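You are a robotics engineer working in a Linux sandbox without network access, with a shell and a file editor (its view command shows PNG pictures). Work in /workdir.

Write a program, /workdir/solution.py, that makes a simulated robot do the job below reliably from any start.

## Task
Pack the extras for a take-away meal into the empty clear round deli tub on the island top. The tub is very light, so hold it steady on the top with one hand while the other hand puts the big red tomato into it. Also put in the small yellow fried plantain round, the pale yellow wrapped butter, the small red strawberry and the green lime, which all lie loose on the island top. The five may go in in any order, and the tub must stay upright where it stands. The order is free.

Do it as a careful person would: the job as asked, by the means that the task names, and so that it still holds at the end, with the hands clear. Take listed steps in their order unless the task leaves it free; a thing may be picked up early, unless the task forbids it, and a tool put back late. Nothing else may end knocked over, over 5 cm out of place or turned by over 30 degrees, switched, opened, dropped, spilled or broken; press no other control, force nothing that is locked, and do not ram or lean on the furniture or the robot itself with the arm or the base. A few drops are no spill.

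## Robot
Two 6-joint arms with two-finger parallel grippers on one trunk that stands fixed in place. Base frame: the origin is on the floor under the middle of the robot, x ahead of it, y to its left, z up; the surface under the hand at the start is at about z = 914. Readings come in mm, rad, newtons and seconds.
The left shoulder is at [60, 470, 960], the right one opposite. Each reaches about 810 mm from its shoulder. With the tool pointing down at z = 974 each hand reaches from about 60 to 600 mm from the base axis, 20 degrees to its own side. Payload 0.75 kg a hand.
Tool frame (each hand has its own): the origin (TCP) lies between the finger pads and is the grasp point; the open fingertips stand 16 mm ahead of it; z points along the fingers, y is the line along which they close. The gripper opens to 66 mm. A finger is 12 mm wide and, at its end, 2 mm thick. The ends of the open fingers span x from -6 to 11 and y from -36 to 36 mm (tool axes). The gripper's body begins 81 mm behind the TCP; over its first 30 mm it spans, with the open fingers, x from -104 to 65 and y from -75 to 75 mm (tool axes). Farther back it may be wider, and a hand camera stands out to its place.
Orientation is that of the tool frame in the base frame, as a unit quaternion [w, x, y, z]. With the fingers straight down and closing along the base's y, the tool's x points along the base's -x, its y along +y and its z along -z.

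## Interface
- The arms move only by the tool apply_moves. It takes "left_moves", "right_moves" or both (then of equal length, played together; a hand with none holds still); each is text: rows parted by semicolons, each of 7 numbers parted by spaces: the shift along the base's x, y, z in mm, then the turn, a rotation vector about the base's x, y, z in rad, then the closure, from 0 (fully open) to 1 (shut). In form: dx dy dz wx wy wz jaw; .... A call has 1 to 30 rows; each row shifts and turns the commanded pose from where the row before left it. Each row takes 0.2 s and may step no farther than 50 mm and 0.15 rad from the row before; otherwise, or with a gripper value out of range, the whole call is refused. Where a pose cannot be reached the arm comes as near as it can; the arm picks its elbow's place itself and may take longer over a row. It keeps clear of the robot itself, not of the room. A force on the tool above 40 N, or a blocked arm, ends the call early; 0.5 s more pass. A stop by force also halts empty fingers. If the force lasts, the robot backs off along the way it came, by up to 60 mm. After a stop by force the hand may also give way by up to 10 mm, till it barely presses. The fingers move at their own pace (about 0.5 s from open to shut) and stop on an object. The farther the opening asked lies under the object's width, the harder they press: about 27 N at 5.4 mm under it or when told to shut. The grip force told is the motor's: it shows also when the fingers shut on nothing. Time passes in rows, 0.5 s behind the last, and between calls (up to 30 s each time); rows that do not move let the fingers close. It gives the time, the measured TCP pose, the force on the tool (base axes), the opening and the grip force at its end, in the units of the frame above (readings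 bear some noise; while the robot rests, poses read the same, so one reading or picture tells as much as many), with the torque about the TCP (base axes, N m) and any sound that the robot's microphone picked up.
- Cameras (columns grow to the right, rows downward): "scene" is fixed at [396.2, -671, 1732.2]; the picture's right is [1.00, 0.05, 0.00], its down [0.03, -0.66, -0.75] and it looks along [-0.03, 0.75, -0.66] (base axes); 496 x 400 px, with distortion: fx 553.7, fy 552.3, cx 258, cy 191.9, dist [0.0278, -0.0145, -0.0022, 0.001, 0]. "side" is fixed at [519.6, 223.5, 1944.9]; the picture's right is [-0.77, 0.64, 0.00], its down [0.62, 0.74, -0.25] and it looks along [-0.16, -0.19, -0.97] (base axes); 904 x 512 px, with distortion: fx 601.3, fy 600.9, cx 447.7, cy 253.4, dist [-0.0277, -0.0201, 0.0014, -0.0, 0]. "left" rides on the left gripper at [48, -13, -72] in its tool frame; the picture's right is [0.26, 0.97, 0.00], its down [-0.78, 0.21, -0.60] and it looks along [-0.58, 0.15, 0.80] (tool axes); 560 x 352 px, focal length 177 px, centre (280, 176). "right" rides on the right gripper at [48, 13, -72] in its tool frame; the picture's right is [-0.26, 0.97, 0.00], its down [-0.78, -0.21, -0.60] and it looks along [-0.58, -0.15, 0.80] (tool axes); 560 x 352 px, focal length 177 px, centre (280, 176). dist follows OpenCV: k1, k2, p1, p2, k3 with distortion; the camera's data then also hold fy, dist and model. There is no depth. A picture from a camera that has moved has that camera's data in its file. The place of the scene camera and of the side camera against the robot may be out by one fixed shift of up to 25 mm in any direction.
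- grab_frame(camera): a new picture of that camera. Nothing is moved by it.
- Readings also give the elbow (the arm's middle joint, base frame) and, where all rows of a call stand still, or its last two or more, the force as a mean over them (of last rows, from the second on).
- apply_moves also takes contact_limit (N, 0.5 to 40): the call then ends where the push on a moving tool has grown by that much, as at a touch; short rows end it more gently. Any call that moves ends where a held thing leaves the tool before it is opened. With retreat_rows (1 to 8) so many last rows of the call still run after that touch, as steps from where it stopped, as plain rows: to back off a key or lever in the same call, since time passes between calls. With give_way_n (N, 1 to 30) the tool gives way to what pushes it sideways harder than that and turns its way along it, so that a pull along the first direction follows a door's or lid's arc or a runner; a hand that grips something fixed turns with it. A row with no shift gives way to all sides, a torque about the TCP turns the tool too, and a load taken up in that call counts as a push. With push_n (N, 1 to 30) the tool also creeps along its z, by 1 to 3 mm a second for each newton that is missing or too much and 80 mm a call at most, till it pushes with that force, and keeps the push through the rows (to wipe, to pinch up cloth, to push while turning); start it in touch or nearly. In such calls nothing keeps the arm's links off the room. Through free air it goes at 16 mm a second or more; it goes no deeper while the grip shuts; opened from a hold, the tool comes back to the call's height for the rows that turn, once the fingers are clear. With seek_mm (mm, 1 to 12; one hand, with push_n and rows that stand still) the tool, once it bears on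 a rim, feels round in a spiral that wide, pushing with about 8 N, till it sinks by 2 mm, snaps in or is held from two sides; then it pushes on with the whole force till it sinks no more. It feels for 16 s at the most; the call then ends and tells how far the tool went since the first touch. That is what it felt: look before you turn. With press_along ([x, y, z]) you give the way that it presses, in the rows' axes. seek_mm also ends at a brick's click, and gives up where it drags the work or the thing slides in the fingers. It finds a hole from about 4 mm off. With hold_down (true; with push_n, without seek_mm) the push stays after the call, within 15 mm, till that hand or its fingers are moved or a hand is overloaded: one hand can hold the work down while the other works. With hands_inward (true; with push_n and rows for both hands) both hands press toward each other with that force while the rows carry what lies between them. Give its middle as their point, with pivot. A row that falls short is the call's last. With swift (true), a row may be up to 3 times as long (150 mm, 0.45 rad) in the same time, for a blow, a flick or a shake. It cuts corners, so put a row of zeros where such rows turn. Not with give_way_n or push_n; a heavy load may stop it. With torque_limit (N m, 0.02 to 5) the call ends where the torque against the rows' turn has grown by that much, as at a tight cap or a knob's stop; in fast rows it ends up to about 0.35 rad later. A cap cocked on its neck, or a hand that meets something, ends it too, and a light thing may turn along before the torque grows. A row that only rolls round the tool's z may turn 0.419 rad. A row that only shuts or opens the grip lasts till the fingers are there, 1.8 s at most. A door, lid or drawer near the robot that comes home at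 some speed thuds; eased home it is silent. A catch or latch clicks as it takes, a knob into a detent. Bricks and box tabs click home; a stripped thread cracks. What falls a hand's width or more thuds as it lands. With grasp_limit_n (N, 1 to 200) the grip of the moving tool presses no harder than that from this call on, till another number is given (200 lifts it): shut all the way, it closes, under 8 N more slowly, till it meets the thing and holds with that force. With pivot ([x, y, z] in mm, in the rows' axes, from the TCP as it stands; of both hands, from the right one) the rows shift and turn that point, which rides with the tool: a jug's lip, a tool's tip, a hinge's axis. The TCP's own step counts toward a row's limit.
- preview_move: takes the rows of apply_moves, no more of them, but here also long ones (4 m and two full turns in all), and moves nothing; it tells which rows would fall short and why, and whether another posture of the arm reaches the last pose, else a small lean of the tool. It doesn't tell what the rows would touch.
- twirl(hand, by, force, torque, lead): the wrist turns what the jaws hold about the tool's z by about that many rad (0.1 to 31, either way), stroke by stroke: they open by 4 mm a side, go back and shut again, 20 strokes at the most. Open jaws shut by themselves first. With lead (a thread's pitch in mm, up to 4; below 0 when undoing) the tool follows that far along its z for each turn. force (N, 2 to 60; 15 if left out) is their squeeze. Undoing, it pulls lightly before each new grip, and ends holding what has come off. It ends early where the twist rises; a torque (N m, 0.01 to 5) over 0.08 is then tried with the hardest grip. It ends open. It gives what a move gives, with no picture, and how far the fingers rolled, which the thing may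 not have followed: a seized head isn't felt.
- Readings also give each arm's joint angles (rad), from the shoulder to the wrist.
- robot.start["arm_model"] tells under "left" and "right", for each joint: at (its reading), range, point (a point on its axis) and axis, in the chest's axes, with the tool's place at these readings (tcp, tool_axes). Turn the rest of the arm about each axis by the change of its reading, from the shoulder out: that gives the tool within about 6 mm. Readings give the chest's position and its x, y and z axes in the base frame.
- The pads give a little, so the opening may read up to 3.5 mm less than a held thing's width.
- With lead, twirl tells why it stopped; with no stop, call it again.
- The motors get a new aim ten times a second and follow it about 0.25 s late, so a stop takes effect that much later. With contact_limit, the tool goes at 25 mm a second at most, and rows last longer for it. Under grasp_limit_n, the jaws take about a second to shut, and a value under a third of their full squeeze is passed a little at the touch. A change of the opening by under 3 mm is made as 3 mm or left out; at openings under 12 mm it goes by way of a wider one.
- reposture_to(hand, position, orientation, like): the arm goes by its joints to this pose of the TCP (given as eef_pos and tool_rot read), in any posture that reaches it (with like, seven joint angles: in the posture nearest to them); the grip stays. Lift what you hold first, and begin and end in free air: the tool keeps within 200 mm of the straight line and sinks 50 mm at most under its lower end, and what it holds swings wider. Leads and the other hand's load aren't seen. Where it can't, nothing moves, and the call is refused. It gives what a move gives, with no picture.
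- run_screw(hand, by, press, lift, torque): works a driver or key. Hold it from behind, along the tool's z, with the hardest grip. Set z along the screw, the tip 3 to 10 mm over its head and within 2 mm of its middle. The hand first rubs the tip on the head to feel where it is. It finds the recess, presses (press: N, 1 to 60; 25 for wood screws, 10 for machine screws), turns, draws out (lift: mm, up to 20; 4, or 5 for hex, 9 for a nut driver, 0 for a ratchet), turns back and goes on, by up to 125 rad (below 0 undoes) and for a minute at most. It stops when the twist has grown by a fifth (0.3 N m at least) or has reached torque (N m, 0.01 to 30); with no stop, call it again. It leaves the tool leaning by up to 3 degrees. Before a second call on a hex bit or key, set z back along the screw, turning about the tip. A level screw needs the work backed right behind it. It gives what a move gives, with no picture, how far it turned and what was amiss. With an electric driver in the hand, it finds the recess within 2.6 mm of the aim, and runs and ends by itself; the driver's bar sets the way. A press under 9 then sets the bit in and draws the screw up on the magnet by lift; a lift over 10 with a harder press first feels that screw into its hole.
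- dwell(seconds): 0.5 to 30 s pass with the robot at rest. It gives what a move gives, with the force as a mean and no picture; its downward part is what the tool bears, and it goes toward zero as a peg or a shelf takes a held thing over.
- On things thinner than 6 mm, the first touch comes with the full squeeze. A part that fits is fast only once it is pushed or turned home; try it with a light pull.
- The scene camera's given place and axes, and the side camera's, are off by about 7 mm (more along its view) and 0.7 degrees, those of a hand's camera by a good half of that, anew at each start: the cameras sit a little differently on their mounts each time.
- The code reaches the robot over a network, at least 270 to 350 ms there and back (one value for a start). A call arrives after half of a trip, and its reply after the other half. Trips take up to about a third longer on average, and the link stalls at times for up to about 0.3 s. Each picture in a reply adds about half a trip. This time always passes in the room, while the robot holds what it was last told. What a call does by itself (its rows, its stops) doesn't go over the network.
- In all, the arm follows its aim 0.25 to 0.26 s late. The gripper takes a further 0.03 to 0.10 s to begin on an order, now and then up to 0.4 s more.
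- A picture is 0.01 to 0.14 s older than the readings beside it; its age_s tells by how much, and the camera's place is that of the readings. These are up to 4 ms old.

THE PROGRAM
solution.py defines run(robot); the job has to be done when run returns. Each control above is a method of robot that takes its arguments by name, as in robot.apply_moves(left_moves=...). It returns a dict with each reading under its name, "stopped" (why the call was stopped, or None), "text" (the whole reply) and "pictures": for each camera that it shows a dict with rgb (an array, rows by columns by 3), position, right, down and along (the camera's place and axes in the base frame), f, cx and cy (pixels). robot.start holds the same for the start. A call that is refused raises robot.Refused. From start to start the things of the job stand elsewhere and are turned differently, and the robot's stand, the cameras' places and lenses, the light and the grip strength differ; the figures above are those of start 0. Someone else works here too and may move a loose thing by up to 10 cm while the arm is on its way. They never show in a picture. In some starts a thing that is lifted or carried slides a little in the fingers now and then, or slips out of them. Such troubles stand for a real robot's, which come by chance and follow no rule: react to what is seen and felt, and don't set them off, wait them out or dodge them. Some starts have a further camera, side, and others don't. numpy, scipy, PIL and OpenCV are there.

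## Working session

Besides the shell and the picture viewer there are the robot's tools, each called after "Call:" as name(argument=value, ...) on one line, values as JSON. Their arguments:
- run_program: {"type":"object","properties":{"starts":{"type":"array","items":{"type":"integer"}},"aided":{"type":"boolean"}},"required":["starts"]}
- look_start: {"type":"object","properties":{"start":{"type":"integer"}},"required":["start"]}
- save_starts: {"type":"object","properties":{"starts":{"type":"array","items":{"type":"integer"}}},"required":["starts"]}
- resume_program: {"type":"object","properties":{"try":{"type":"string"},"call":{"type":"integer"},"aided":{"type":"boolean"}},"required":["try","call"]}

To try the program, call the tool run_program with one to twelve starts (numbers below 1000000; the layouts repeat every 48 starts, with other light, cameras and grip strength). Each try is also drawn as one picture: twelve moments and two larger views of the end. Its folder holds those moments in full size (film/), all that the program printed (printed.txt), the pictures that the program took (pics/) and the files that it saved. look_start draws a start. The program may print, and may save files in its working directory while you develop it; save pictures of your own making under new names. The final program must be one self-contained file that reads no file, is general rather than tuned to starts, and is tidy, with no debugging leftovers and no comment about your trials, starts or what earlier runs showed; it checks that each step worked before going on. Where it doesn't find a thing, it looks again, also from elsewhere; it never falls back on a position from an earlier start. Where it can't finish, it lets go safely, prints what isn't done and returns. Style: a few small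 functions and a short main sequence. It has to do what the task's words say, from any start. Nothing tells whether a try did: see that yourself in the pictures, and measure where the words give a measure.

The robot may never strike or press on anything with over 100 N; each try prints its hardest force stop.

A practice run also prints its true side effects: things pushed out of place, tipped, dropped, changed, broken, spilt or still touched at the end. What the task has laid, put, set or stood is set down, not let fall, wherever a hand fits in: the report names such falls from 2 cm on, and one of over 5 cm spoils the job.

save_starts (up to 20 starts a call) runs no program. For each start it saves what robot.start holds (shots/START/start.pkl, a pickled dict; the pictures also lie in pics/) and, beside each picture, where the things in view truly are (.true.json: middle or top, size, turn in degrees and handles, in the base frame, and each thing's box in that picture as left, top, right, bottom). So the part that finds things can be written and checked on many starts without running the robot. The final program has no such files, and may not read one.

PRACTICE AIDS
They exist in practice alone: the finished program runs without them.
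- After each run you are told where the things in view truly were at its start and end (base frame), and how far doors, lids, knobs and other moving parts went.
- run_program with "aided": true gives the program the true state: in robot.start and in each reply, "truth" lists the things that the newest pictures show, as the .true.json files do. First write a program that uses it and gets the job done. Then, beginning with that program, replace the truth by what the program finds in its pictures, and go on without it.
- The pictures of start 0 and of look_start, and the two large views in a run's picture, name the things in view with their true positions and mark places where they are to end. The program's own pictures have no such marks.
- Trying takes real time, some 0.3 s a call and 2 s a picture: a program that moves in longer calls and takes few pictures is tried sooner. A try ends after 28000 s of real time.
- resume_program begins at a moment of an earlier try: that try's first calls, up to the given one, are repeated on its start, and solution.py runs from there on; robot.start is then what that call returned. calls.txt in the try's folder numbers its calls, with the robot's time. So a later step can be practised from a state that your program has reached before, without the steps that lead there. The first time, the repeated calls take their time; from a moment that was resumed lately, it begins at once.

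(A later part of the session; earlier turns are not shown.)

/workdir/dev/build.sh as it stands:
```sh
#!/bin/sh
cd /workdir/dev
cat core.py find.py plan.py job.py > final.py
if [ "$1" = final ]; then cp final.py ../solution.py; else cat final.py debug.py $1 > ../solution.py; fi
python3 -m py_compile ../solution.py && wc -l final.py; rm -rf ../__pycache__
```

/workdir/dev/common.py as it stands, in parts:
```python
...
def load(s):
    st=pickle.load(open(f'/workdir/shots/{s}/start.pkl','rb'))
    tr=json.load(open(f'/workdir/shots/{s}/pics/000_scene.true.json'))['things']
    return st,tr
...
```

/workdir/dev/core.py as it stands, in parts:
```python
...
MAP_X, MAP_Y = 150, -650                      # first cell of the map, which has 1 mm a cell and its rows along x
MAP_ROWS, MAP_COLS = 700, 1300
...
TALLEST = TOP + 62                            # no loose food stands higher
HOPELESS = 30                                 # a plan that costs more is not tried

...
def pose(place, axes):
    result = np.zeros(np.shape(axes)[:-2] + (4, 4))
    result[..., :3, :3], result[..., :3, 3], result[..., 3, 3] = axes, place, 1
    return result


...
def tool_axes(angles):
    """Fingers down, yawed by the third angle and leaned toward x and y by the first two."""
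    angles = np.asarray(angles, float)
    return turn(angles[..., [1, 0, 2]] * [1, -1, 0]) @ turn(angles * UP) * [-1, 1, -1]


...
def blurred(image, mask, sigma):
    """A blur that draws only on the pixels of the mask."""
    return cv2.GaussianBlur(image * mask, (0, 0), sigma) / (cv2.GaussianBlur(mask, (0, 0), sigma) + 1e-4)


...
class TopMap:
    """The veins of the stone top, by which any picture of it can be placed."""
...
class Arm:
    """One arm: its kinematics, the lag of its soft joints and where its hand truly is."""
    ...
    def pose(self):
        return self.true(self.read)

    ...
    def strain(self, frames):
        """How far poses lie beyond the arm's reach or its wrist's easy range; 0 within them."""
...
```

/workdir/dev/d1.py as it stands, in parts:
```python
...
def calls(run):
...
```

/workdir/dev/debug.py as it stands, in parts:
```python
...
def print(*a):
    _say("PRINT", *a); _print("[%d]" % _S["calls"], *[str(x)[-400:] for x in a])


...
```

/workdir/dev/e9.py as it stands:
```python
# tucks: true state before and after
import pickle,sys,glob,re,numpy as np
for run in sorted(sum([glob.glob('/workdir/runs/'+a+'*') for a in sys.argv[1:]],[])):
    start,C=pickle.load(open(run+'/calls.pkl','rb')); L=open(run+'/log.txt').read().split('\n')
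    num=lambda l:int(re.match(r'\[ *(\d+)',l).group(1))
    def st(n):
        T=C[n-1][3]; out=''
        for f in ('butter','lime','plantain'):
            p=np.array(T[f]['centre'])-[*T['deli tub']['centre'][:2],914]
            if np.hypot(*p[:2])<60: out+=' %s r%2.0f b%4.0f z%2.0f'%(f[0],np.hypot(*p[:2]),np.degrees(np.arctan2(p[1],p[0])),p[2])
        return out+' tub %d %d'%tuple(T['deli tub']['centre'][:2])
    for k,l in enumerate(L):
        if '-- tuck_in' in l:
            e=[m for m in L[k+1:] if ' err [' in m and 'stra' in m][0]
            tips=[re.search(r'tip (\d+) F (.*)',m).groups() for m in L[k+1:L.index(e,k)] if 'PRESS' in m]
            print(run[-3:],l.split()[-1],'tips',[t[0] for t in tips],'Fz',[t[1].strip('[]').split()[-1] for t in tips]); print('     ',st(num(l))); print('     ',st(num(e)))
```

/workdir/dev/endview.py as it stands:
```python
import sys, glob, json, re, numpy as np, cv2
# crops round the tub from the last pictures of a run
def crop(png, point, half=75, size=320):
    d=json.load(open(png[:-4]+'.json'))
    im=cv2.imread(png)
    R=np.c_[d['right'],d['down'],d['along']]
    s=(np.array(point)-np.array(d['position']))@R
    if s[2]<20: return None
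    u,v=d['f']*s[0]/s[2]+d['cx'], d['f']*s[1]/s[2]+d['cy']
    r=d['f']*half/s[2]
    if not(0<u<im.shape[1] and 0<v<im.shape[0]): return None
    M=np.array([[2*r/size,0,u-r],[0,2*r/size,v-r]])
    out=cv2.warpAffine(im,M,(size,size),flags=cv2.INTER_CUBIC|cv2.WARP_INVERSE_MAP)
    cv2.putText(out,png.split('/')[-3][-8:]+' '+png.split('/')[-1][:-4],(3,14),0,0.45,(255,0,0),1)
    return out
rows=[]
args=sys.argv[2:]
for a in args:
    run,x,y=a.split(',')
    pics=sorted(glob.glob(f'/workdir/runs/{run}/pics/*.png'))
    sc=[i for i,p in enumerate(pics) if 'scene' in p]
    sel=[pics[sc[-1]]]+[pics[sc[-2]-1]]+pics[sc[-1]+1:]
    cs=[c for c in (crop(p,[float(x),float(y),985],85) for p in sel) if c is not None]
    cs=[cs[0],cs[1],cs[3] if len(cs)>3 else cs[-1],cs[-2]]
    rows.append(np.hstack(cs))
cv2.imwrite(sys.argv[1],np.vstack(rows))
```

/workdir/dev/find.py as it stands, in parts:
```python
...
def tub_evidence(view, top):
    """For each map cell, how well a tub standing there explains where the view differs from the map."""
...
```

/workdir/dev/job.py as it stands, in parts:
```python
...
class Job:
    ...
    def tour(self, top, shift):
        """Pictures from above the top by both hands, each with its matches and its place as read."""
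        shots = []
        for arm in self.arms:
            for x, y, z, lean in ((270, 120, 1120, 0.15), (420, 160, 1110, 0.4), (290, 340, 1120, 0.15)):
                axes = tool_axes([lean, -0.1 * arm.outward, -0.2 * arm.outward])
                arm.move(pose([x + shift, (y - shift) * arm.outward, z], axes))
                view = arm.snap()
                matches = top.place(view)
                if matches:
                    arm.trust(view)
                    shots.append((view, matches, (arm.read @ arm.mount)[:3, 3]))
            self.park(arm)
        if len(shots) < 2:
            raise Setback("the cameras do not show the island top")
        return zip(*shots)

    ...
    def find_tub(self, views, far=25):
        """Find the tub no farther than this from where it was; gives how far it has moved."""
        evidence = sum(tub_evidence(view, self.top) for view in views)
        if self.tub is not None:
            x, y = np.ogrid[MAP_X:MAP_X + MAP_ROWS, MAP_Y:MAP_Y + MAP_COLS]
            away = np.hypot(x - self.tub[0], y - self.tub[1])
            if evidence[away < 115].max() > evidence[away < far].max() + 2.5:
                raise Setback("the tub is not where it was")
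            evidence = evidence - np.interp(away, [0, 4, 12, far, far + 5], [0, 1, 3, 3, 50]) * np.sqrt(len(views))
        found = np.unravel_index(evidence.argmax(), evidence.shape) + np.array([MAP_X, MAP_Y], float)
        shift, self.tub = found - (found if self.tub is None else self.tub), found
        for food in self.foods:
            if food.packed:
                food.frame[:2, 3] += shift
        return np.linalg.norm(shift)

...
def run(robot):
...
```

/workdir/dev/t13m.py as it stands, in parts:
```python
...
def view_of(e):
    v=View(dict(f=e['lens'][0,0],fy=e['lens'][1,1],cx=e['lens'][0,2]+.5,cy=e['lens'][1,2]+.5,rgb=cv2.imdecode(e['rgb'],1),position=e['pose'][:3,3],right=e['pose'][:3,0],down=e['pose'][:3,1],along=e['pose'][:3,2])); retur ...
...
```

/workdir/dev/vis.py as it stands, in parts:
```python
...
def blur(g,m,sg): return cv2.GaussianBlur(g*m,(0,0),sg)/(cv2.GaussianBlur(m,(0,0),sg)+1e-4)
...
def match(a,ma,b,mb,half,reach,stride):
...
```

View /tmp/m1.png

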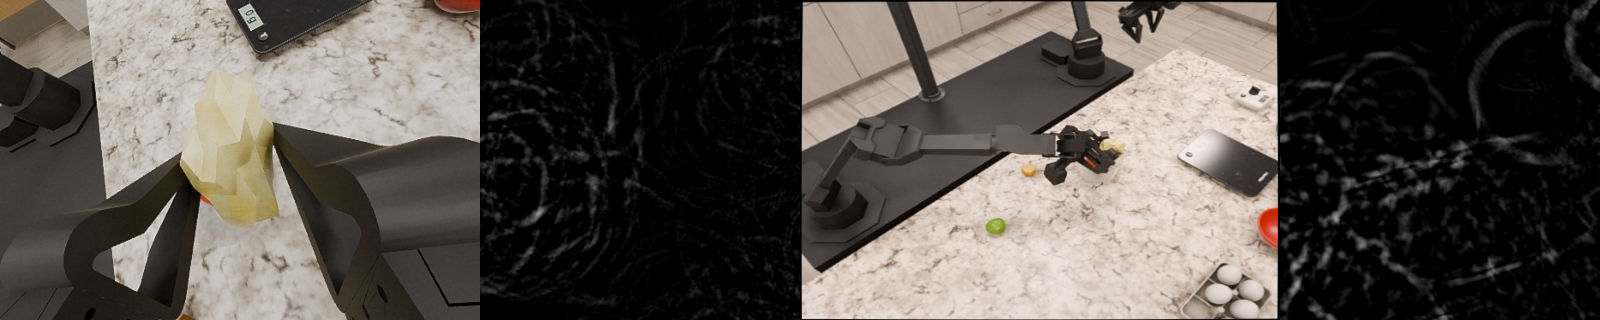

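```bash
cd /workdir/dev; cat > t14.py <<'E'
exec(open('t13m.py').read().split("def one")[0])
def one(run):
    LOG,T=pickle.load(open(run+'/log.pkl','rb')); L=open(run+'/log.txt').read().split('\n'); out=[]
    if not T or 'Traceback' in ''.join(L): return out
    top=TopMap(); top.weight=np.float32(T[1]); top.known=np.float32(top.weight>0); top.grey=np.float32(T[0]); top.veins=(blurred(top.grey,top.known,1.2)-blurred(top.grey,top.known,6))*top.known
    import re
    step=''; surveys=0
    for l in L:
        if '-- ' in l: step=l.split('-- ')[1].split()[0]
        if '== survey' in l: step='survey'; surveys+=1
        if surveys>1: break
        if step!='survey' and ('tub moved' in l or 'tub is not' in l):
            n=int(re.match(r'\[ *(\d+)',l).group(1)); E=[e for e in LOG if n-2<e['call']<=n]
            ev=sum(tub_evidence(view_of(e),top) for e in E); t=E[0]['tub']
            x,y=np.ogrid[MAP_X:MAP_X+MAP_ROWS,MAP_Y:MAP_Y+MAP_COLS]; d=np.hypot(x-t[0],y-t[1])
            out.append((step,ev[d<25].max(),ev[(d<115)&(d>25)].max(),run[-3:],n))
    return out
if __name__=='__main__':
    from multiprocessing import Pool
    O=sum(Pool(2).map(one,glob.glob('../runs/028*')+glob.glob('../runs/029*')),[])
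    for step in ('put_in','hold_tub','check_packed'):
        A=np.array([o[1:3] for o in O if o[0]==step]); print(step,len(A),'near',np.percentile(A[:,0],[0,5,25,50,100]).round(1).tolist(),'far',np.percentile(A[:,1],[0,50,90,97,100]).round(1).tolist())
    for o in sorted(O,key=lambda o:o[1]-o[2])[:8]: print(o[0],'%.1f %.1f'%o[1:3],*o[3:])
E
python3 t14.py
```

```text
put_in 76 near [2.9, 4.3, 6.0, 7.9, 18.0] far [2.8, 4.7, 6.0, 6.3, 7.9]
hold_tub 22 near [2.8, 3.9, 6.6, 7.6, 14.6] far [3.3, 4.1, 4.9, 6.1, 6.2]
check_packed 103 near [6.2, 6.9, 9.2, 11.6, 20.6] far [3.4, 5.3, 6.6, 7.1, 8.5]
put_in 4.1 6.6 196 123
put_in 2.9 4.5 175 149
put_in 4.4 5.9 142 127
put_in 4.4 5.5 141 162
hold_tub 3.9 4.6 185 59
put_in 4.4 5.0 164 209
check_packed 6.5 7.1 164 220
hold_tub 3.9 4.5 164 83
```

```bash
cd /workdir/dev; python3 - <<'E'
import pickle,glob,numpy as np,collections
n=0; cnt=collections.Counter()
for f in sorted(glob.glob('../runs/0[12]*/calls.pkl')):
    s,C=pickle.load(open(f,'rb'))
    if not C or not C[-1][3]: continue
    n+=1
    for k in range(1,len(C)):
        for name in C[k][3]:
            if name not in C[k-1][3]: continue
            a,b=np.array(C[k-1][3][name]['centre']),np.array(C[k][3][name]['centre'])
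            if np.hypot(*(a-b)[:2])>22 and abs(a[2]-b[2])<2 and a[2]<(955 if name=='deli tub' else 947):
                cnt[name]+=1
                if name=='deli tub': print(f.split('/')[2],k,a,b)
print(n,cnt)
E
python3 - <<'E'
j=open('job.py').read()
j=j.replace('''            for x, y, z, lean in ((270, 120, 1120, 0.15), (420, 160, 1110, 0.4), (290, 340, 1120, 0.15)):
''','''            for x, y, z, lean in TOUR:
''')
j=j.replace('''        if self.tub is not None:
            x, y = np.ogrid''','''        if self.tub is None:
            evidence *= cv2.blur(np.float32(self.top.bare), (121, 121))
        else:
            x, y = np.ogrid''')
open('job.py','w').write(j)
c=open('core.py').read()
c=c.replace('''HOPELESS = 30 ''','''TOUR = [(270, 120, 1120, 0.15), (410, 110, 1110, 0.35), (490, 200, 1100, 0.55), (290, 340, 1120, 0.15)]   # with leans
HOPELESS = 30 ''')
open('core.py','w').write(c)
E
sed -i 's/LOG\[:7\]/LOG[:9]/' t13m.py; ./build.sh; python3 - <<'E'
import pickle,numpy as np
exec(open('/workdir/dev/final.py').read())
class R: pass
r=R(); r.start=pickle.load(open('/workdir/shots/500/start.pkl','rb'))
for side in ('left','right'):
    a=Arm(r,side)
    for shift in (0,20,-20,40):
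        print(side,shift,[round(float(a.strain(pose([x+shift,(y-shift)*a.outward,z],tool_axes([l,-.1*a.outward,-.2*a.outward]))[None])[0])) for x,y,z,l in TOUR])
E
```

```text
015_start8 135 [513.  40. 953.] [547. 118. 953.]
97 Counter({'strawberry': 10, 'butter': 10, 'plantain': 4, 'deli tub': 1})
1149 final.py
left 0 [0, 0, 0, 0]
left 20 [0, 0, 0, 0]
left -20 [0, 0, 0, 0]
left 40 [0, 23, 0, 0]
right 0 [0, 0, 0, 0]
right 20 [0, 0, 0, 0]
right -20 [0, 0, 0, 0]
right 40 [0, 23, 0, 0]
```

Call:
run_program(starts=[170,212,180,196,189,192,200,214,219,260], aided=true)

```text
start 170: the program ran to its end; ended at 413 s after 223 calls; force stops 0; side effects: none; picture: runs/034_start170/film.png
truly, at the start (base frame, mm): empty deli tub middle [484.0, -16.0, 953.0], turned -46.0 degrees; tomato middle [442.0, 211.0, 938.0], turned 12.0 degrees; fried plantain round middle [342.0, -12.0, 928.0], turned 10.0 degrees; wrapped butter middle [305.0, -177.0, 945.0], turned -7.0 degrees; hulled strawberry middle [497.0, -214.0, 927.0], turned -41.0 degrees; lime middle [344.0, -284.0, 933.0], turned -3.0 degrees; kitchen scale tare button middle [594.0, 355.0, 933.0], slid to -0.0 (shut 0.0, open 2.0); kitchen timer dial middle [580.0, 718.0, 954.0], turned to 0.0 degrees (shut 0.0, open 270.0); lunch box drawer middle [423.0, -65.0, 768.0], slid to 0.0 (shut 0.0, open 298.0)
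truly, at the end (base frame, mm): empty deli tub middle [496.0, -12.0, 953.0], turned -49.0 degrees; tomato middle [483.0, -12.0, 946.0], turned -61.0 degrees; fried plantain round middle [474.0, -33.0, 982.0], turned 154.0 degrees; wrapped butter middle [516.0, -28.0, 982.0], turned -89.0 degrees; hulled strawberry middle [519.0, 0.0, 929.0], turned 9.0 degrees; lime middle [485.0, 14.0, 991.0], turned 62.0 degrees; lid middle [548.0, -575.0, 1032.0], turned 180.0 degrees; yogurt tub middle [548.0, -575.0, 974.0], turned 180.0 degrees; lid middle [633.0, -493.0, 1113.0], turned -170.0 degrees; kitchen scale tare button middle [594.0, 355.0, 933.0], slid to -0.0 (shut 0.0, open 2.0); oil bottle middle [633.0, -493.0, 1016.0], turned -170.0 degrees; vacuum flask lid middle [634.0, -658.0, 1071.0], turned 155.0 degrees; probe thermometer on button middle [676.0, -347.0, 936.0], slid to -0.0 (shut 0.0, open 3.0); empty blue sachet middle [460.0, -765.0, 925.0], turned -150.0 degrees; kitchen scale middle [680.0, 410.0, 923.0], turned -90.0 degrees; vacuum flask middle [635.0, -655.0, 989.0], turned 155.0 degrees
truly, parts that move: kitchen scale tare button slides from 0 (shut) to 2 (open) mm: -0 at the start, -0 to -0 on the way, -0 at the end; kitchen timer dial turns from 0 (shut) to 270 (open) degrees: 0 at the start, 0 to 0 on the way, 0 at the end; lunch box drawer slides from 0 (shut) to 298 (open) mm: 0 at the start, 0 to 0 on the way, 0 at the end; linen top drawer slides from 0 (shut) to 298 (open) mm: -0 at the start, -0 to -0 on the way, -0 at the end; probe thermometer on button slides from 0 (shut) to 3 (open) mm: -0 at the start, -0 to -0 on the way, -0 at the end; cutlery top drawer slides from 0 (shut) to 298 (open) mm: 0 at the start, 0 to 0 on the way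, 0 at the end

start 212: the program ran to its end; ended at 513 s after 276 calls; force stops 0; side effects: none; picture: runs/034_start212/film.png
truly, at the start (base frame, mm): empty deli tub middle [584.0, 32.0, 953.0], turned -118.0 degrees; tomato middle [387.0, 107.0, 938.0], turned 15.0 degrees; fried plantain round middle [526.0, -81.0, 928.0], turned -164.0 degrees; wrapped butter middle [426.0, -318.0, 945.0], turned 128.0 degrees; hulled strawberry middle [701.0, -197.0, 927.0], turned -132.0 degrees; lime middle [479.0, -208.0, 933.0], turned -21.0 degrees
truly, at the end (base frame, mm): empty deli tub middle [585.0, 20.0, 953.0], turned -108.0 degrees; tomato middle [580.0, 31.0, 942.0], turned -36.0 degrees; fried plantain round middle [619.0, 30.0, 1004.0], turned -126.0 degrees; wrapped butter middle [581.0, -2.0, 986.0], turned -51.0 degrees; hulled strawberry middle [594.0, -4.0, 929.0], turned 23.0 degrees; lime middle [574.0, 44.0, 987.0], turned 5.0 degrees; lid middle [648.0, -575.0, 1032.0], turned 180.0 degrees; yogurt tub middle [648.0, -575.0, 974.0], turned 180.0 degrees; lid middle [733.0, -493.0, 1113.0], turned -170.0 degrees
truly, parts that move: lunch box drawer slides from 0 (shut) to 298 (open) mm: 0 at the start, 0 to 0 on the way, 0 at the end; kitchen scale tare button slides from 0 (shut) to 2 (open) mm: -0 at the start, -0 to -0 on the way, -0 at the end; probe thermometer on button slides from 0 (shut) to 3 (open) mm: -0 at the start, -0 to -0 on the way, -0 at the end; linen top drawer slides from 0 (shut) to 298 (open) mm: -0 at the start, -0 to -0 on the way, -0 at the end; cutlery top drawer slides from 0 (shut) to 298 (open) mm: 0 at the start, 0 to 0 on the way, 0 at the end

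start 180: the program ran to its end; ended at 461 s after 264 calls; force stops 0; side effects: none; picture: runs/034_start180/film.png
truly, at the start (base frame, mm): empty deli tub middle [539.0, 98.0, 953.0], turned 161.0 degrees; tomato middle [422.0, 235.0, 938.0], turned 85.0 degrees; fried plantain round middle [345.0, 21.0, 928.0], turned -151.0 degrees; wrapped butter middle [424.0, -139.0, 945.0], turned 10.0 degrees; hulled strawberry middle [651.0, -232.0, 927.0], turned -106.0 degrees; lime middle [396.0, -349.0, 933.0], turned 46.0 degrees; kitchen timer dial middle [630.0, 768.0, 954.0], turned to 0.0 degrees (shut 0.0, open 270.0)
truly, at the end (base frame, mm): empty deli tub middle [541.0, 93.0, 953.0], turned 152.0 degrees; tomato middle [542.0, 108.0, 945.0], turned 2.0 degrees; fried plantain round middle [534.0, 122.0, 980.0], turned -126.0 degrees; wrapped butter middle [517.0, 81.0, 986.0], turned 158.0 degrees; hulled strawberry middle [561.0, 74.0, 932.0], turned -132.0 degrees; lime middle [567.0, 92.0, 987.0], turned -66.0 degrees; lid middle [598.0, -525.0, 1032.0], turned 180.0 degrees; yogurt tub middle [598.0, -525.0, 974.0], turned 180.0 degrees; lid middle [683.0, -443.0, 1113.0], turned -170.0 degrees; kitchen scale tare button middle [644.0, 405.0, 933.0], slid to -0.0 (shut 0.0, open 2.0); oil bottle middle [683.0, -443.0, 1016.0], turned -170.0 degrees; empty blue sachet middle [510.0, -715.0, 925.0], turned -150.0 degrees; vacuum flask lid middle [684.0, -608.0, 1071.0], turned 155.0 degrees
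truly, parts that move: kitchen timer dial turns from 0 (shut) to 270 (open) degrees: 0 at the start, 0 to 0 on the way, 0 at the end; lunch box drawer slides from 0 (shut) to 298 (open) mm: 0 at the start, 0 to 0 on the way, 0 at the end; kitchen scale tare button slides from 0 (shut) to 2 (open) mm: -0 at the start, -0 to -0 on the way, -0 at the end; probe thermometer on button slides from 0 (shut) to 3 (open) mm: -0 at the start, -0 to -0 on the way, -0 at the end; linen top drawer slides from 0 (shut) to 298 (open) mm: -0 at the start, -0 to -0 on the way, -0 at the end; cutlery top drawer slides from 0 (shut) to 298 (open) mm: 0 at the start, 0 to 0 on the way, 0 at the end

start 196: the program ran to its end; ended at 432 s after 235 calls; force stops 0; side effects: none; picture: runs/034_start196/film.png
truly, at the start (base frame, mm): empty deli tub middle [454.0, 56.0, 953.0], turned -161.0 degrees; tomato middle [309.0, 83.0, 938.0], turned 108.0 degrees; fried plantain round middle [339.0, -72.0, 928.0], turned 15.0 degrees; wrapped butter middle [297.0, -230.0, 945.0], turned 57.0 degrees; hulled strawberry middle [474.0, -418.0, 927.0], turned 144.0 degrees; lime middle [418.0, -252.0, 933.0], turned -125.0 degrees; kitchen timer start button middle [566.0, 581.0, 948.0], slid to -0.0 (shut 0.0, open 3.0); kitchen timer dial middle [580.0, 618.0, 954.0], turned to 0.0 degrees (shut 0.0, open 270.0); kitchen timer middle [590.0, 610.0, 929.0], turned -90.0 degrees; lunch box drawer middle [423.0, -165.0, 768.0], slid to 0.0 (shut 0.0, open 298.0); kitchen scale tare button middle [594.0, 255.0, 933.0], slid to -0.0 (shut 0.0, open 2.0)
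truly, at the end (base frame, mm): empty deli tub middle [467.0, 43.0, 953.0], turned -151.0 degrees; tomato middle [464.0, 57.0, 942.0], turned -160.0 degrees; fried plantain round middle [439.0, 52.0, 984.0], turned -98.0 degrees; wrapped butter middle [465.0, 19.0, 979.0], turned -136.0 degrees; hulled strawberry middle [477.0, 14.0, 933.0], turned 65.0 degrees; lime middle [477.0, 71.0, 988.0], turned 154.0 degrees; kitchen timer start button middle [566.0, 581.0, 948.0], slid to -0.0 (shut 0.0, open 3.0); lid middle [548.0, -675.0, 1032.0], turned 180.0 degrees; lid middle [633.0, -593.0, 1113.0], turned -170.0 degrees; kitchen timer dial middle [580.0, 618.0, 954.0], turned to 0.0 degrees (shut 0.0, open 270.0); yogurt tub middle [548.0, -675.0, 974.0], turned 180.0 degrees; kitchen scale tare button middle [594.0, 255.0, 933.0], slid to -0.0 (shut 0.0, open 2.0); oil bottle middle [633.0, -593.0, 1016.0], turned -170.0 degrees; kitchen timer middle [590.0, 610.0, 929.0], turned -90.0 degrees; probe thermometer on button middle [682.0, -448.0, 936.0], slid to -0.0 (shut 0.0, open 3.0); linen top drawer middle [413.0, 415.0, 705.0], slid to -0.0 (shut 0.0, open 298.0)
truly, parts that move: kitchen timer start button slides from 0 (shut) to 3 (open) mm: -0 at the start, -0 to -0 on the way, -0 at the end; kitchen timer dial turns from 0 (shut) to 270 (open) degrees: 0 at the start, 0 to 0 on the way, 0 at the end; lunch box drawer slides from 0 (shut) to 298 (open) mm: 0 at the start, 0 to 0 on the way, 0 at the end; kitchen scale tare button slides from 0 (shut) to 2 (open) mm: -0 at the start, -0 to -0 on the way, -0 at the end; linen top drawer slides from 0 (shut) to 298 (open) mm: -0 at the start, -0 to -0 on the way, -0 at the end; probe thermometer on button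 slides from 0 (shut) to 3 (open) mm: -0 at the start, -0 to -0 on the way, -0 at the end

start 189: the program ran to its end; ended at 441 s after 238 calls; force stops 0; side effects: none; picture: runs/034_start189/film.png
truly, at the start (base frame, mm): empty deli tub middle [509.0, 108.0, 953.0], turned 140.0 degrees; tomato middle [361.0, 246.0, 938.0], turned 178.0 degrees; fried plantain round middle [408.0, -33.0, 928.0], turned -170.0 degrees; wrapped butter middle [491.0, -23.0, 945.0], turned 169.0 degrees; hulled strawberry middle [427.0, -111.0, 927.0], turned -66.0 degrees; lime middle [362.0, -308.0, 933.0], turned 53.0 degrees
truly, at the end (base frame, mm): empty deli tub middle [508.0, 102.0, 953.0], turned 129.0 degrees; tomato middle [497.0, 111.0, 942.0], turned -109.0 degrees; fried plantain round middle [540.0, 123.0, 1004.0], turned 88.0 degrees; wrapped butter middle [506.0, 83.0, 987.0], turned 65.0 degrees; hulled strawberry middle [502.0, 74.0, 931.0], turned 24.0 degrees; lime middle [505.0, 128.0, 984.0], turned 104.0 degrees; lid middle [598.0, -525.0, 1032.0], turned 180.0 degrees; yogurt tub middle [598.0, -525.0, 974.0], turned 180.0 degrees; lid middle [683.0, -443.0, 1113.0], turned -170.0 degrees; kitchen scale tare button middle [644.0, 405.0, 933.0], slid to -0.0 (shut 0.0, open 2.0); oil bottle middle [683.0, -443.0, 1016.0], turned -170.0 degrees; empty blue sachet middle [510.0, -715.0, 925.0], turned -150.0 degrees; vacuum flask lid middle [683.0, -608.0, 1071.0], turned 155.0 degrees
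truly, parts that move: lunch box drawer slides from 0 (shut) to 298 (open) mm: 0 at the start, 0 to 0 on the way, 0 at the end; kitchen scale tare button slides from 0 (shut) to 2 (open) mm: -0 at the start, -0 to -0 on the way, -0 at the end; probe thermometer on button slides from 0 (shut) to 3 (open) mm: -0 at the start, -0 to -0 on the way, -0 at the end; linen top drawer slides from 0 (shut) to 298 (open) mm: -0 at the start, -0 to -0 on the way, -0 at the end; cutlery top drawer slides from 0 (shut) to 298 (open) mm: 0 at the start, 0 to 0 on the way, 0 at the end

start 192: the program ran to its end; ended at 490 s after 257 calls; force stops 0; side effects: none; picture: runs/034_start192/film.png
truly, at the start (base frame, mm): empty deli tub middle [529.0, 170.0, 953.0], turned 136.0 degrees; tomato middle [384.0, 342.0, 938.0], turned 67.0 degrees; fried plantain round middle [392.0, 190.0, 928.0], turned -23.0 degrees; wrapped butter middle [456.0, 34.0, 945.0], turned 88.0 degrees; hulled strawberry middle [407.0, -147.0, 927.0], turned -29.0 degrees; lime middle [509.0, -140.0, 933.0], turned -121.0 degrees; lid middle [598.0, -475.0, 1032.0], turned 180.0 degrees; yogurt tub middle [598.0, -475.0, 974.0], turned 180.0 degrees; empty blue sachet middle [510.0, -665.0, 925.0], turned -150.0 degrees; lid middle [683.0, -393.0, 1113.0], turned -170.0 degrees; vacuum flask lid middle [684.0, -558.0, 1071.0], turned 155.0 degrees; folded salmon slice middle [517.0, -771.0, 981.0], turned 85.0 degrees; oil bottle middle [683.0, -393.0, 1016.0], turned -170.0 degrees; vacuum flask middle [685.0, -555.0, 989.0], turned 155.0 degrees; folded salmon slice middle [441.0, -841.0, 981.0], turned 164.0 degrees; cutlery top drawer middle [472.0, -545.0, 751.0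], slid to 0.0 (shut 0.0, open 298.0)
truly, at the end (base frame, mm): empty deli tub middle [535.0, 178.0, 953.0], turned 131.0 degrees; tomato middle [518.0, 176.0, 942.0], turned 155.0 degrees; fried plantain round middle [539.0, 144.0, 1002.0], turned -108.0 degrees; wrapped butter middle [545.0, 186.0, 982.0], turned 122.0 degrees; hulled strawberry middle [560.0, 167.0, 931.0], turned 15.0 degrees; lime middle [502.0, 182.0, 1004.0], turned 34.0 degrees; lid middle [598.0, -475.0, 1032.0], turned 180.0 degrees; yogurt tub middle [598.0, -475.0, 974.0], turned 180.0 degrees; lid middle [683.0, -393.0, 1113.0], turned -170.0 degrees; kitchen scale tare button middle [644.0, 455.0, 933.0], slid to -0.0 (shut 0.0, open 2.0); oil bottle middle [683.0, -393.0, 1016.0], turned -170.0 degrees; vacuum flask lid middle [684.0, -558.0, 1071.0], turned 155.0 degrees; cutlery top drawer middle [472.0, -545.0, 751.0], slid to 0.0 (shut 0.0, open 298.0); folded salmon slice middle [461.0, -798.0, 979.0], turned 163.0 degrees; vacuum flask middle [685.0, -555.0, 989.0], turned 155.0 degrees
truly, parts that move: cutlery top drawer slides from 0 (shut) to 298 (open) mm: 0 at the start, 0 to 0 on the way, 0 at the end; lunch box drawer slides from 0 (shut) to 298 (open) mm: 0 at the start, 0 to 0 on the way, 0 at the end; kitchen scale tare button slides from 0 (shut) to 2 (open) mm: -0 at the start, -0 to -0 on the way, -0 at the end; probe thermometer on button slides from 0 (shut) to 3 (open) mm: -0 at the start, -0 to -0 on the way, -0 at the end; linen top drawer slides from 0 (shut) to 298 (open) mm: -0 at the start, -0 to -0 on the way, -0 at the end
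[107] Setback: the butter slipped from the fingers

start 200: the program ran to its end; ended at 422 s after 228 calls; force stops 0; side effects: none; picture: runs/034_start200/film.png
truly, at the start (base frame, mm): empty deli tub middle [518.0, 38.0, 953.0], turned 122.0 degrees; tomato middle [425.0, 186.0, 938.0], turned 141.0 degrees; fried plantain round middle [399.0, -55.0, 928.0], turned -70.0 degrees; wrapped butter middle [474.0, -172.0, 945.0], turned 54.0 degrees; hulled strawberry middle [640.0, -236.0, 927.0], turned -99.0 degrees; lime middle [392.0, -313.0, 933.0], turned -39.0 degrees; kitchen timer dial middle [630.0, 668.0, 954.0], turned to 0.0 degrees (shut 0.0, open 270.0)
truly, at the end (base frame, mm): empty deli tub middle [521.0, 32.0, 953.0], turned 120.0 degrees; tomato middle [506.0, 33.0, 942.0], turned -113.0 degrees; fried plantain round middle [528.0, 61.0, 978.0], turned 40.0 degrees; wrapped butter middle [535.0, 11.0, 979.0], turned -114.0 degrees; hulled strawberry middle [534.0, 6.0, 930.0], turned -41.0 degrees; lime middle [496.0, 36.0, 987.0], turned -16.0 degrees; lid middle [598.0, -625.0, 1032.0], turned 180.0 degrees; yogurt tub middle [598.0, -625.0, 974.0], turned 180.0 degrees; lid middle [683.0, -543.0, 1113.0], turned -170.0 degrees; oil bottle middle [683.0, -543.0, 1016.0], turned -170.0 degrees
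truly, parts that move: kitchen timer dial turns from 0 (shut) to 270 (open) degrees: 0 at the start, 0 to 0 on the way, 0 at the end; lunch box drawer slides from 0 (shut) to 298 (open) mm: 0 at the start, 0 to 0 on the way, 0 at the end; kitchen scale tare button slides from 0 (shut) to 2 (open) mm: -0 at the start, -0 to -0 on the way, -0 at the end; linen top drawer slides from 0 (shut) to 298 (open) mm: -0 at the start, -0 to -0 on the way, -0 at the end; probe thermometer on button slides from 0 (shut) to 3 (open) mm: -0 at the start, -0 to -0 on the way, -0 at the end; kitchen timer start button slides from 0 (shut) to 3 (open) mm: -0 at the start, -0 to -0 on the way, -0 at the end

start 214: the program ran to its end; ended at 565 s after 327 calls; force stops 0; side effects: none; picture: runs/034_start214/film.png
truly, at the start (base frame, mm): empty deli tub middle [423.0, 148.0, 953.0], turned -8.0 degrees; tomato middle [353.0, 374.0, 938.0], turned 50.0 degrees; fried plantain round middle [309.0, 190.0, 928.0], turned -56.0 degrees; wrapped butter middle [293.0, -10.0, 945.0], turned -38.0 degrees; hulled strawberry middle [543.0, -128.0, 927.0], turned -129.0 degrees; lime middle [440.0, -245.0, 933.0], turned -65.0 degrees; lid middle [548.0, -425.0, 1032.0], turned 180.0 degrees; yogurt tub middle [548.0, -425.0, 974.0], turned 180.0 degrees; empty blue sachet middle [460.0, -615.0, 925.0], turned -150.0 degrees; vacuum flask lid middle [634.0, -508.0, 1071.0], turned 155.0 degrees; folded salmon slice middle [411.0, -748.0, 979.0], turned 163.0 degrees; folded salmon slice middle [467.0, -721.0, 981.0], turned 85.0 degrees; lid middle [633.0, -343.0, 1113.0], turned -170.0 degrees; folded salmon slice middle [445.0, -759.0, 987.0], turned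 108.0 degrees; folded salmon slice middle [422.0, -752.0, 956.0], turned 127.0 degrees; folded salmon slice middle [473.0, -738.0, 965.0], turned 116.0 degrees
truly, at the end (base frame, mm): empty deli tub middle [433.0, 159.0, 953.0], turned -5.0 degrees; tomato middle [420.0, 159.0, 942.0], turned -16.0 degrees; fried plantain round middle [410.0, 183.0, 996.0], turned -89.0 degrees; wrapped butter middle [453.0, 173.0, 969.0], turned -63.0 degrees; hulled strawberry middle [455.0, 147.0, 931.0], turned -119.0 degrees; lime middle [426.0, 132.0, 982.0], turned -27.0 degrees; lid middle [548.0, -425.0, 1032.0], turned 180.0 degrees; yogurt tub middle [548.0, -425.0, 974.0], turned 180.0 degrees; empty blue sachet middle [460.0, -615.0, 925.0], turned -150.0 degrees; lid middle [633.0, -343.0, 1113.0], turned -170.0 degrees; vacuum flask lid middle [634.0, -508.0, 1071.0], turned 155.0 degrees; kitchen scale tare button middle [594.0, 505.0, 933.0], slid to -0.0 (shut 0.0, open 2.0); oil bottle middle [633.0, -343.0, 1016.0], turned -170.0 degrees; folded salmon slice middle [467.0, -721.0, 981.0], turned 85.0 degrees; folded salmon slice middle [411.0, -748.0, 979.0], turned 163.0 degrees; vacuum flask middle [635.0, -505.0, 989.0], turned 155.0 degrees
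truly, parts that move: lunch box drawer slides from 0 (shut) to 298 (open) mm: 0 at the start, 0 to 0 on the way, 0 at the end; kitchen scale tare button slides from 0 (shut) to 2 (open) mm: -0 at the start, -0 to -0 on the way, -0 at the end; probe thermometer on button slides from 0 (shut) to 3 (open) mm: -0 at the start, -0 to -0 on the way, -0 at the end; cutlery top drawer slides from 0 (shut) to 298 (open) mm: 0 at the start, 0 to 0 on the way, 0 at the end
[93] Setback: the fingers missed the tub
[237] Setback: the plantain is not between the fingers

start 219: the program ran to its end; ended at 495 s after 265 calls; force stops 0; side effects: none; picture: runs/034_start219/film.png
truly, at the start (base frame, mm): empty deli tub middle [586.0, 263.0, 953.0], turned 162.0 degrees; tomato middle [397.0, 259.0, 938.0], turned -159.0 degrees; fried plantain round middle [512.0, 77.0, 928.0], turned -119.0 degrees; wrapped butter middle [489.0, -8.0, 945.0], turned -125.0 degrees; hulled strawberry middle [629.0, -195.0, 927.0], turned 87.0 degrees; lime middle [397.0, -201.0, 933.0], turned 78.0 degrees; lid middle [648.0, -475.0, 1032.0], turned 180.0 degrees; yogurt tub middle [648.0, -475.0, 974.0], turned 180.0 degrees; empty blue sachet middle [560.0, -665.0, 925.0], turned -150.0 degrees; folded salmon slice middle [511.0, -798.0, 979.0], turned 163.0 degrees; folded salmon slice middle [567.0, -771.0, 981.0], turned 85.0 degrees; lid middle [733.0, -393.0, 1113.0], turned -170.0 degrees; folded salmon slice middle [522.0, -802.0, 956.0], turned 127.0 degrees
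truly, at the end (base frame, mm): empty deli tub middle [587.0, 262.0, 953.0], turned 162.0 degrees; tomato middle [575.0, 268.0, 942.0], turned -90.0 degrees; fried plantain round middle [614.0, 290.0, 1003.0], turned 112.0 degrees; wrapped butter middle [594.0, 239.0, 987.0], turned -84.0 degrees; hulled strawberry middle [612.0, 251.0, 931.0], turned 104.0 degrees; lime middle [576.0, 288.0, 985.0], turned -162.0 degrees; lid middle [648.0, -475.0, 1032.0], turned 180.0 degrees; yogurt tub middle [648.0, -475.0, 974.0], turned 180.0 degrees; empty blue sachet middle [560.0, -665.0, 925.0], turned -150.0 degrees; lid middle [733.0, -393.0, 1113.0], turned -170.0 degrees; kitchen scale tare button middle [694.0, 455.0, 933.0], slid to -0.0 (shut 0.0, open 2.0)
truly, parts that move: lunch box drawer slides from 0 (shut) to 298 (open) mm: 0 at the start, 0 to 0 on the way, 0 at the end; kitchen scale tare button slides from 0 (shut) to 2 (open) mm: -0 at the start, -0 to -0 on the way, -0 at the end; probe thermometer on button slides from 0 (shut) to 3 (open) mm: -0 at the start, -0 to -0 on the way, -0 at the end; linen top drawer slides from 0 (shut) to 298 (open) mm: -0 at the start, -0 to -0 on the way, -0 at the end; cutlery top drawer slides from 0 (shut) to 298 (open) mm: 0 at the start, 0 to 0 on the way, 0 at the end
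[82] Not done: the other hand does not reach the tub to steady it.

start 260: the program ran to its end; ended at 672 s after 354 calls; force stops 0; side effects: none; picture: runs/034_start260/film.png
truly, at the start (base frame, mm): empty deli tub middle [584.0, 32.0, 953.0], turned -118.0 degrees; tomato middle [387.0, 107.0, 938.0], turned 15.0 degrees; fried plantain round middle [526.0, -81.0, 928.0], turned -164.0 degrees; wrapped butter middle [426.0, -318.0, 945.0], turned 128.0 degrees; hulled strawberry middle [701.0, -197.0, 927.0], turned -132.0 degrees; lime middle [479.0, -208.0, 933.0], turned -21.0 degrees
truly, at the end (base frame, mm): empty deli tub middle [578.0, 28.0, 953.0], turned -111.0 degrees; tomato middle [587.0, 40.0, 942.0], turned -18.0 degrees; fried plantain round middle [758.0, 110.0, 932.0], turned -113.0 degrees; wrapped butter middle [562.0, 19.0, 986.0], turned 28.0 degrees; hulled strawberry middle [587.0, -2.0, 929.0], turned -158.0 degrees; lime middle [586.0, 55.0, 981.0], turned -81.0 degrees; lid middle [648.0, -575.0, 1032.0], turned 180.0 degrees; yogurt tub middle [648.0, -575.0, 974.0], turned 180.0 degrees; lid middle [733.0, -493.0, 1113.0], turned -170.0 degrees
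truly, parts that move: lunch box drawer slides from 0 (shut) to 298 (open) mm: 0 at the start, 0 to 0 on the way, 0 at the end; kitchen scale tare button slides from 0 (shut) to 2 (open) mm: -0 at the start, -0 to -0 on the way, -0 at the end; probe thermometer on button slides from 0 (shut) to 3 (open) mm: -0 at the start, -0 to -0 on the way, -0 at the end; linen top drawer slides from 0 (shut) to 298 (open) mm: -0 at the start, -0 to -0 on the way, -0 at the end; cutlery top drawer slides from 0 (shut) to 298 (open) mm: 0 at the start, 0 to 0 on the way, 0 at the end
[103] Setback: the butter slipped from the fingers
[236] Setback: the plantain is not seen in the tub
[259] Setback: the plantain is out of reach
[278] Setback: the plantain is out of reach
[297] Setback: the plantain is out of reach
[316] Setback: the plantain is out of reach
[335] Setback: the plantain is out of reach
[354] Not done: the plantain is not in the tub.
```

```bash
cd /workdir/dev; python3 e7.py 034 | tail -12 | cut -c5-; for f in butter lime plantain; do python3 e8.py $f 034 | cut -c5-; echo; done; python3 e9.py 034; python3 e11.py 034; python3 endview.py /tmp/m1.png ../runs/034_start212,585,20 ../runs/034_start189,508,102 ../runs/034_start219,587,262 ../runs/034_start192,535,178
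```

```text
212 | s r26 b -69 z15 | t r12 b 114 z28 | b r22 b-100 z72 t 96 | l r26 b 115 z73 | p r35 b  16 z90 t 61
192 | s r27 b -24 z17 | t r17 b-173 z28 | b r13 b  39 z68 t 70 | l r33 b 173 z90 | p r34 b -83 z88 t 56
189 | s r29 b-102 z17 | t r14 b 141 z28 | b r19 b -96 z73 t 64 | l r26 b  97 z70 | p r38 b  33 z90 t 32
219 | s r27 b -24 z17 | t r13 b 153 z28 | b r24 b -73 z73 t 94 | l r28 b 113 z71 | p r39 b  46 z89 t 30
214 | s r25 b -29 z17 | t r13 b 180 z28 | b r24 b  35 z55 t135 | l r28 b-105 z68 | p r33 b 134 z82 t 26
170 | s r26 b  28 z15 | t r13 b 180 z32 | b r26 b -39 z68 t 78 | l r28 b 113 z77 | p r30 b-136 z68 t 98
196 | s r31 b -71 z19 | t r14 b 102 z28 | b r24 b -95 z65 t 82 | l r30 b  70 z74 | p r29 b 162 z70 t120
200 | s r29 b -63 z16 | t r15 b 176 z28 | b r25 b -56 z65 t 76 | l r25 b 171 z73 | p r30 b  76 z64 t 87
180 | s r28 b -44 z18 | t r15 b  86 z31 | b r27 b-153 z72 t 78 | l r26 b  -2 z73 | p r30 b 104 z66 t 21
260 | s r31 b -73 z15 | t r15 b  53 z28 | b r18 b-151 z72 t 89 | l r28 b  73 z67 | p r198 b  24 z18 t 94
ean [17. 29. 68. 74. 72.] sd [ 1.  1.  5.  6. 21.]
[72. 73. 73. 74. 77. 82. 89. 90. 90. 90.]
260 lean 46 rel r28 z 91 t 91 | rest r19 db  16 z74 t 80 opp  21 | end r18 z72 | max 72
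180 lean 43 rel r28 z 90 t 90 | rest r26 db   9 z72 t 78 opp  59 | end r27 z72 | max 73
200 lean 48 rel r27 z 91 t 90 | rest r23 db   5 z65 t 84 opp  40 | end r25 z65 | max 73
196 lean 46 rel r27 z 88 t 89 | rest r24 db  -9 z64 t 85 opp  36 | end r24 z65 | max 74
170 lean 45 rel r29 z 98 t 89 | rest r24 db  -6 z67 t 86 opp  47 | end r26 z68 | max 77
214 lean 46 rel r28 z 95 t 91 | rest r25 db  18 z56 t136 opp  37 | end r24 z55 | max 82
219 lean 44 rel r26 z 91 t 94 | rest r23 db   1 z73 t 92 opp  36 | end r24 z73 | max 89
189 lean 50 rel r24 z 91 t 90 | rest r18 db   8 z72 t 71 opp  32 | end r19 z73 | max 90
192 lean  7 rel r11 z 69 t 74 | rest r12 db  -3 z69 t 71 opp  35 | end r13 z68 | max 90
212 lean 58 rel r27 z 95 t 87 | rest r24 db -15 z72 t 92 opp  25 | end r22 z72 | max 90

260 lean 68 rel r28 z100 t 44 | rest r28 db  69 z67 t113 opp 164 | end r28 z67 | max 72
180 lean 36 rel r30 z 85 t 80 | rest r26 db  18 z75 t 67 opp  98 | end r26 z73 | max 73
200 lean 43 rel r29 z 90 t 82 | rest r26 db -30 z73 t 72 opp 176 | end r25 z73 | max 73
196 lean 45 rel r28 z 80 t 33 | rest r30 db  10 z74 t 37 opp 131 | end r30 z74 | max 74
170 lean 30 rel r30 z 87 t 57 | rest r30 db   3 z87 t 62 opp 121 | end r28 z77 | max 77
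214 lean 51 rel r28 z 88 t 93 | rest r27 db   1 z70 t 84 opp 117 | end r28 z68 | max 82
219 lean 32 rel r30 z 83 t 93 | rest r27 db  -6 z71 t 71 opp 136 | end r28 z71 | max 89
189 lean 19 rel r28 z 86 t 48 | rest r26 db  -4 z71 t 52 opp 144 | end r26 z70 | max 90
192 lean 32 rel r32 z 90 t 55 | rest r34 db  -5 z93 t 58 opp 166 | end r33 z90 | max 90
212 lean 41 rel r36 z103 t  8 | rest r26 db  21 z74 t 97 opp 172 | end r26 z73 | max 90

260 lean 57 rel r33 z115 t 95 | rest r198 db  42 z18 t 94 opp 151 | end r198 z18 | max 72
180 lean 36 rel r34 z100 t 36 | rest r30 db  -9 z66 t 21 opp 163 | end r30 z66 | max 73
200 lean 49 rel r29 z 88 t 70 | rest r31 db   3 z75 t 72 opp  87 | end r30 z64 | max 73
196 lean 61 rel r36 z 92 t 60 | rest r30 db   4 z72 t109 opp 141 | end r29 z70 | max 74
170 lean 60 rel r31 z 94 t 59 | rest r30 db  -9 z74 t 77 opp 150 | end r30 z68 | max 77
214 lean 46 rel r32 z 84 t 39 | rest r32 db   0 z84 t 39 opp 136 | end r33 z82 | max 82
219 lean 36 rel r38 z 98 t 45 | rest r41 db  -3 z90 t 28 opp  69 | end r39 z89 | max 89
189 lean 31 rel r39 z 91 t 50 | rest r39 db   2 z93 t 48 opp  77 | end r38 z90 | max 90
192 lean 58 rel r30 z102 t 57 | rest r35 db  27 z90 t 61 opp  83 | end r34 z88 | max 90
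212 lean 53 rel r35 z 95 t 56 | rest r38 db -16 z92 t 60 opp  83 | end r35 z90 | max 90

170 lime tips ['117', '109', '101', '97', '95'] Fz ['6.9', '9.', '10.6', '13.', '14.6']
       b r25 b -40 z67 l r30 b 132 z87 tub 492 -17
       b r25 b -40 z67 l r27 b 124 z77 tub 492 -15
170 plantain tips ['103', '98', '90', '87', '82'] Fz ['7.6', '7.4', '7.4', '9.4', '7.2']
       b r25 b -40 z67 l r27 b 124 z77 p r30 b-139 z74 tub 492 -15
       b r26 b -39 z68 l r28 b 113 z77 p r30 b-136 z68 tub 496 -12
189 plantain tips ['115', '110', '109'] Fz ['6.6', '11.8', '8.1']
       b r18 b -90 z72 l r27 b  96 z70 p r39 b  32 z93 tub 507 101
       b r19 b -96 z73 l r26 b  97 z70 p r38 b  33 z90 tub 508 102
192 lime tips ['122', '113', '110', '109'] Fz ['10.', '10.7', '17.', '18.3']
       b r12 b  35 z69 l r34 b-166 z93 tub 535 180
       b r11 b  38 z69 l r33 b 173 z90 tub 535 179
192 plantain tips ['115', '108', '106', '104'] Fz ['7.8', '6.5', '8.3', '15.1']
       b r11 b  38 z69 l r33 b 173 z90 p r35 b -80 z90 tub 535 179
       b r13 b  39 z68 l r33 b 173 z90 p r34 b -83 z88 tub 535 178
196 plantain tips ['105', '98', '88', '86'] Fz ['6.9', '8.', '4.1', '10.']
       b r24 b -95 z64 l r30 b  73 z73 p r30 b 163 z72 tub 466 42
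       b r24 b -95 z65 l r30 b  70 z74 p r29 b 162 z70 tub 467 43
200 plantain tips ['101', '96', '91', '85', '84'] Fz ['6.9', '9.7', '11.5', '10.3', '8.4']
       b r23 b -50 z65 l r27 b 167 z73 p r31 b  79 z75 tub 519 38
       b r25 b -56 z65 l r25 b 171 z73 p r30 b  76 z64 tub 521 32
212 lime tips ['108', '102', '97', '96'] Fz ['7.3', '7.1', '11.7', '13.']
       b r24 b -95 z72 l r26 b 121 z74 tub 580 21
       b r23 b -95 z72 l r26 b 118 z72 tub 580 20
212 plantain tips ['118', '115', '113', '113'] Fz ['6.6', '10.5', '10.3', '12.3']
       b r22 b -95 z72 l r26 b 118 z72 p r38 b  17 z92 tub 580 20
       b r22 b-100 z72 l r26 b 115 z73 p r35 b  16 z90 tub 585 20
214 plantain tips ['110', '102', '97', '95', '94'] Fz ['6.1', '6.7', '13.6', '14.7', '11.']
       b r25 b  37 z56 l r27 b-117 z70 p r32 b 136 z84 tub 433 155
       b r24 b  35 z55 l r28 b-105 z68 p r33 b 134 z82 tub 433 159
219 plantain tips ['109', '107', '106'] Fz ['10.1', '13.1', '13.3']
       b r25 b -69 z73 l r27 b 110 z71 p r41 b  45 z90 tub 586 262
       b r24 b -73 z73 l r28 b 113 z71 p r39 b  46 z89 tub 587 262
034_219 w9 45.5 F 9.1 tip x-13 z 15 lean -49 yawoff   7 
034_219 w9 45.2 F 9.5 tip x-11 z 15 lean -46 yawoff   4 
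034_260 w9 46.2 F 9.0 tip x -8 z 13 lean -46 yawoff   4 
034_189 w9 44.3 F 8.1 tip x-13 z 12 lean -40 yawoff   3 
034_192 w9 41.1 F 8.3 tip x -2 z  9 lean -29 yawoff  -9 SLIP
034_260 w9 43.7 F 8.8 tip x  1 z 11 lean  29 yawoff   4 
034_212 w9 42.2 F 9.9 tip x  5 z 11 lean  32 yawoff   4 
034_260 w9 42.2 F 9.1 tip x  5 z 13 lean  38 yawoff   0 SLIP
034_196 w9 43.2 F 9.2 tip x  6 z 12 lean  41 yawoff   5 
034_200 w9 43.9 F 9.7 tip x  9 z 15 lean  44 yawoff   7 
034_180 w9 41.7 F 9.9 tip x 13 z 14 lean  44 yawoff   7 
034_214 w9 43.9 F 6.8 tip x  9 z 15 lean  44 yawoff   1 
034_170 w9 42.8 F 8.1 tip x 10 z 15 lean  44 yawoff   1 
034_180 w9 42.3 F 9.4 tip x 12 z 14 lean  47 yawoff   3 
```

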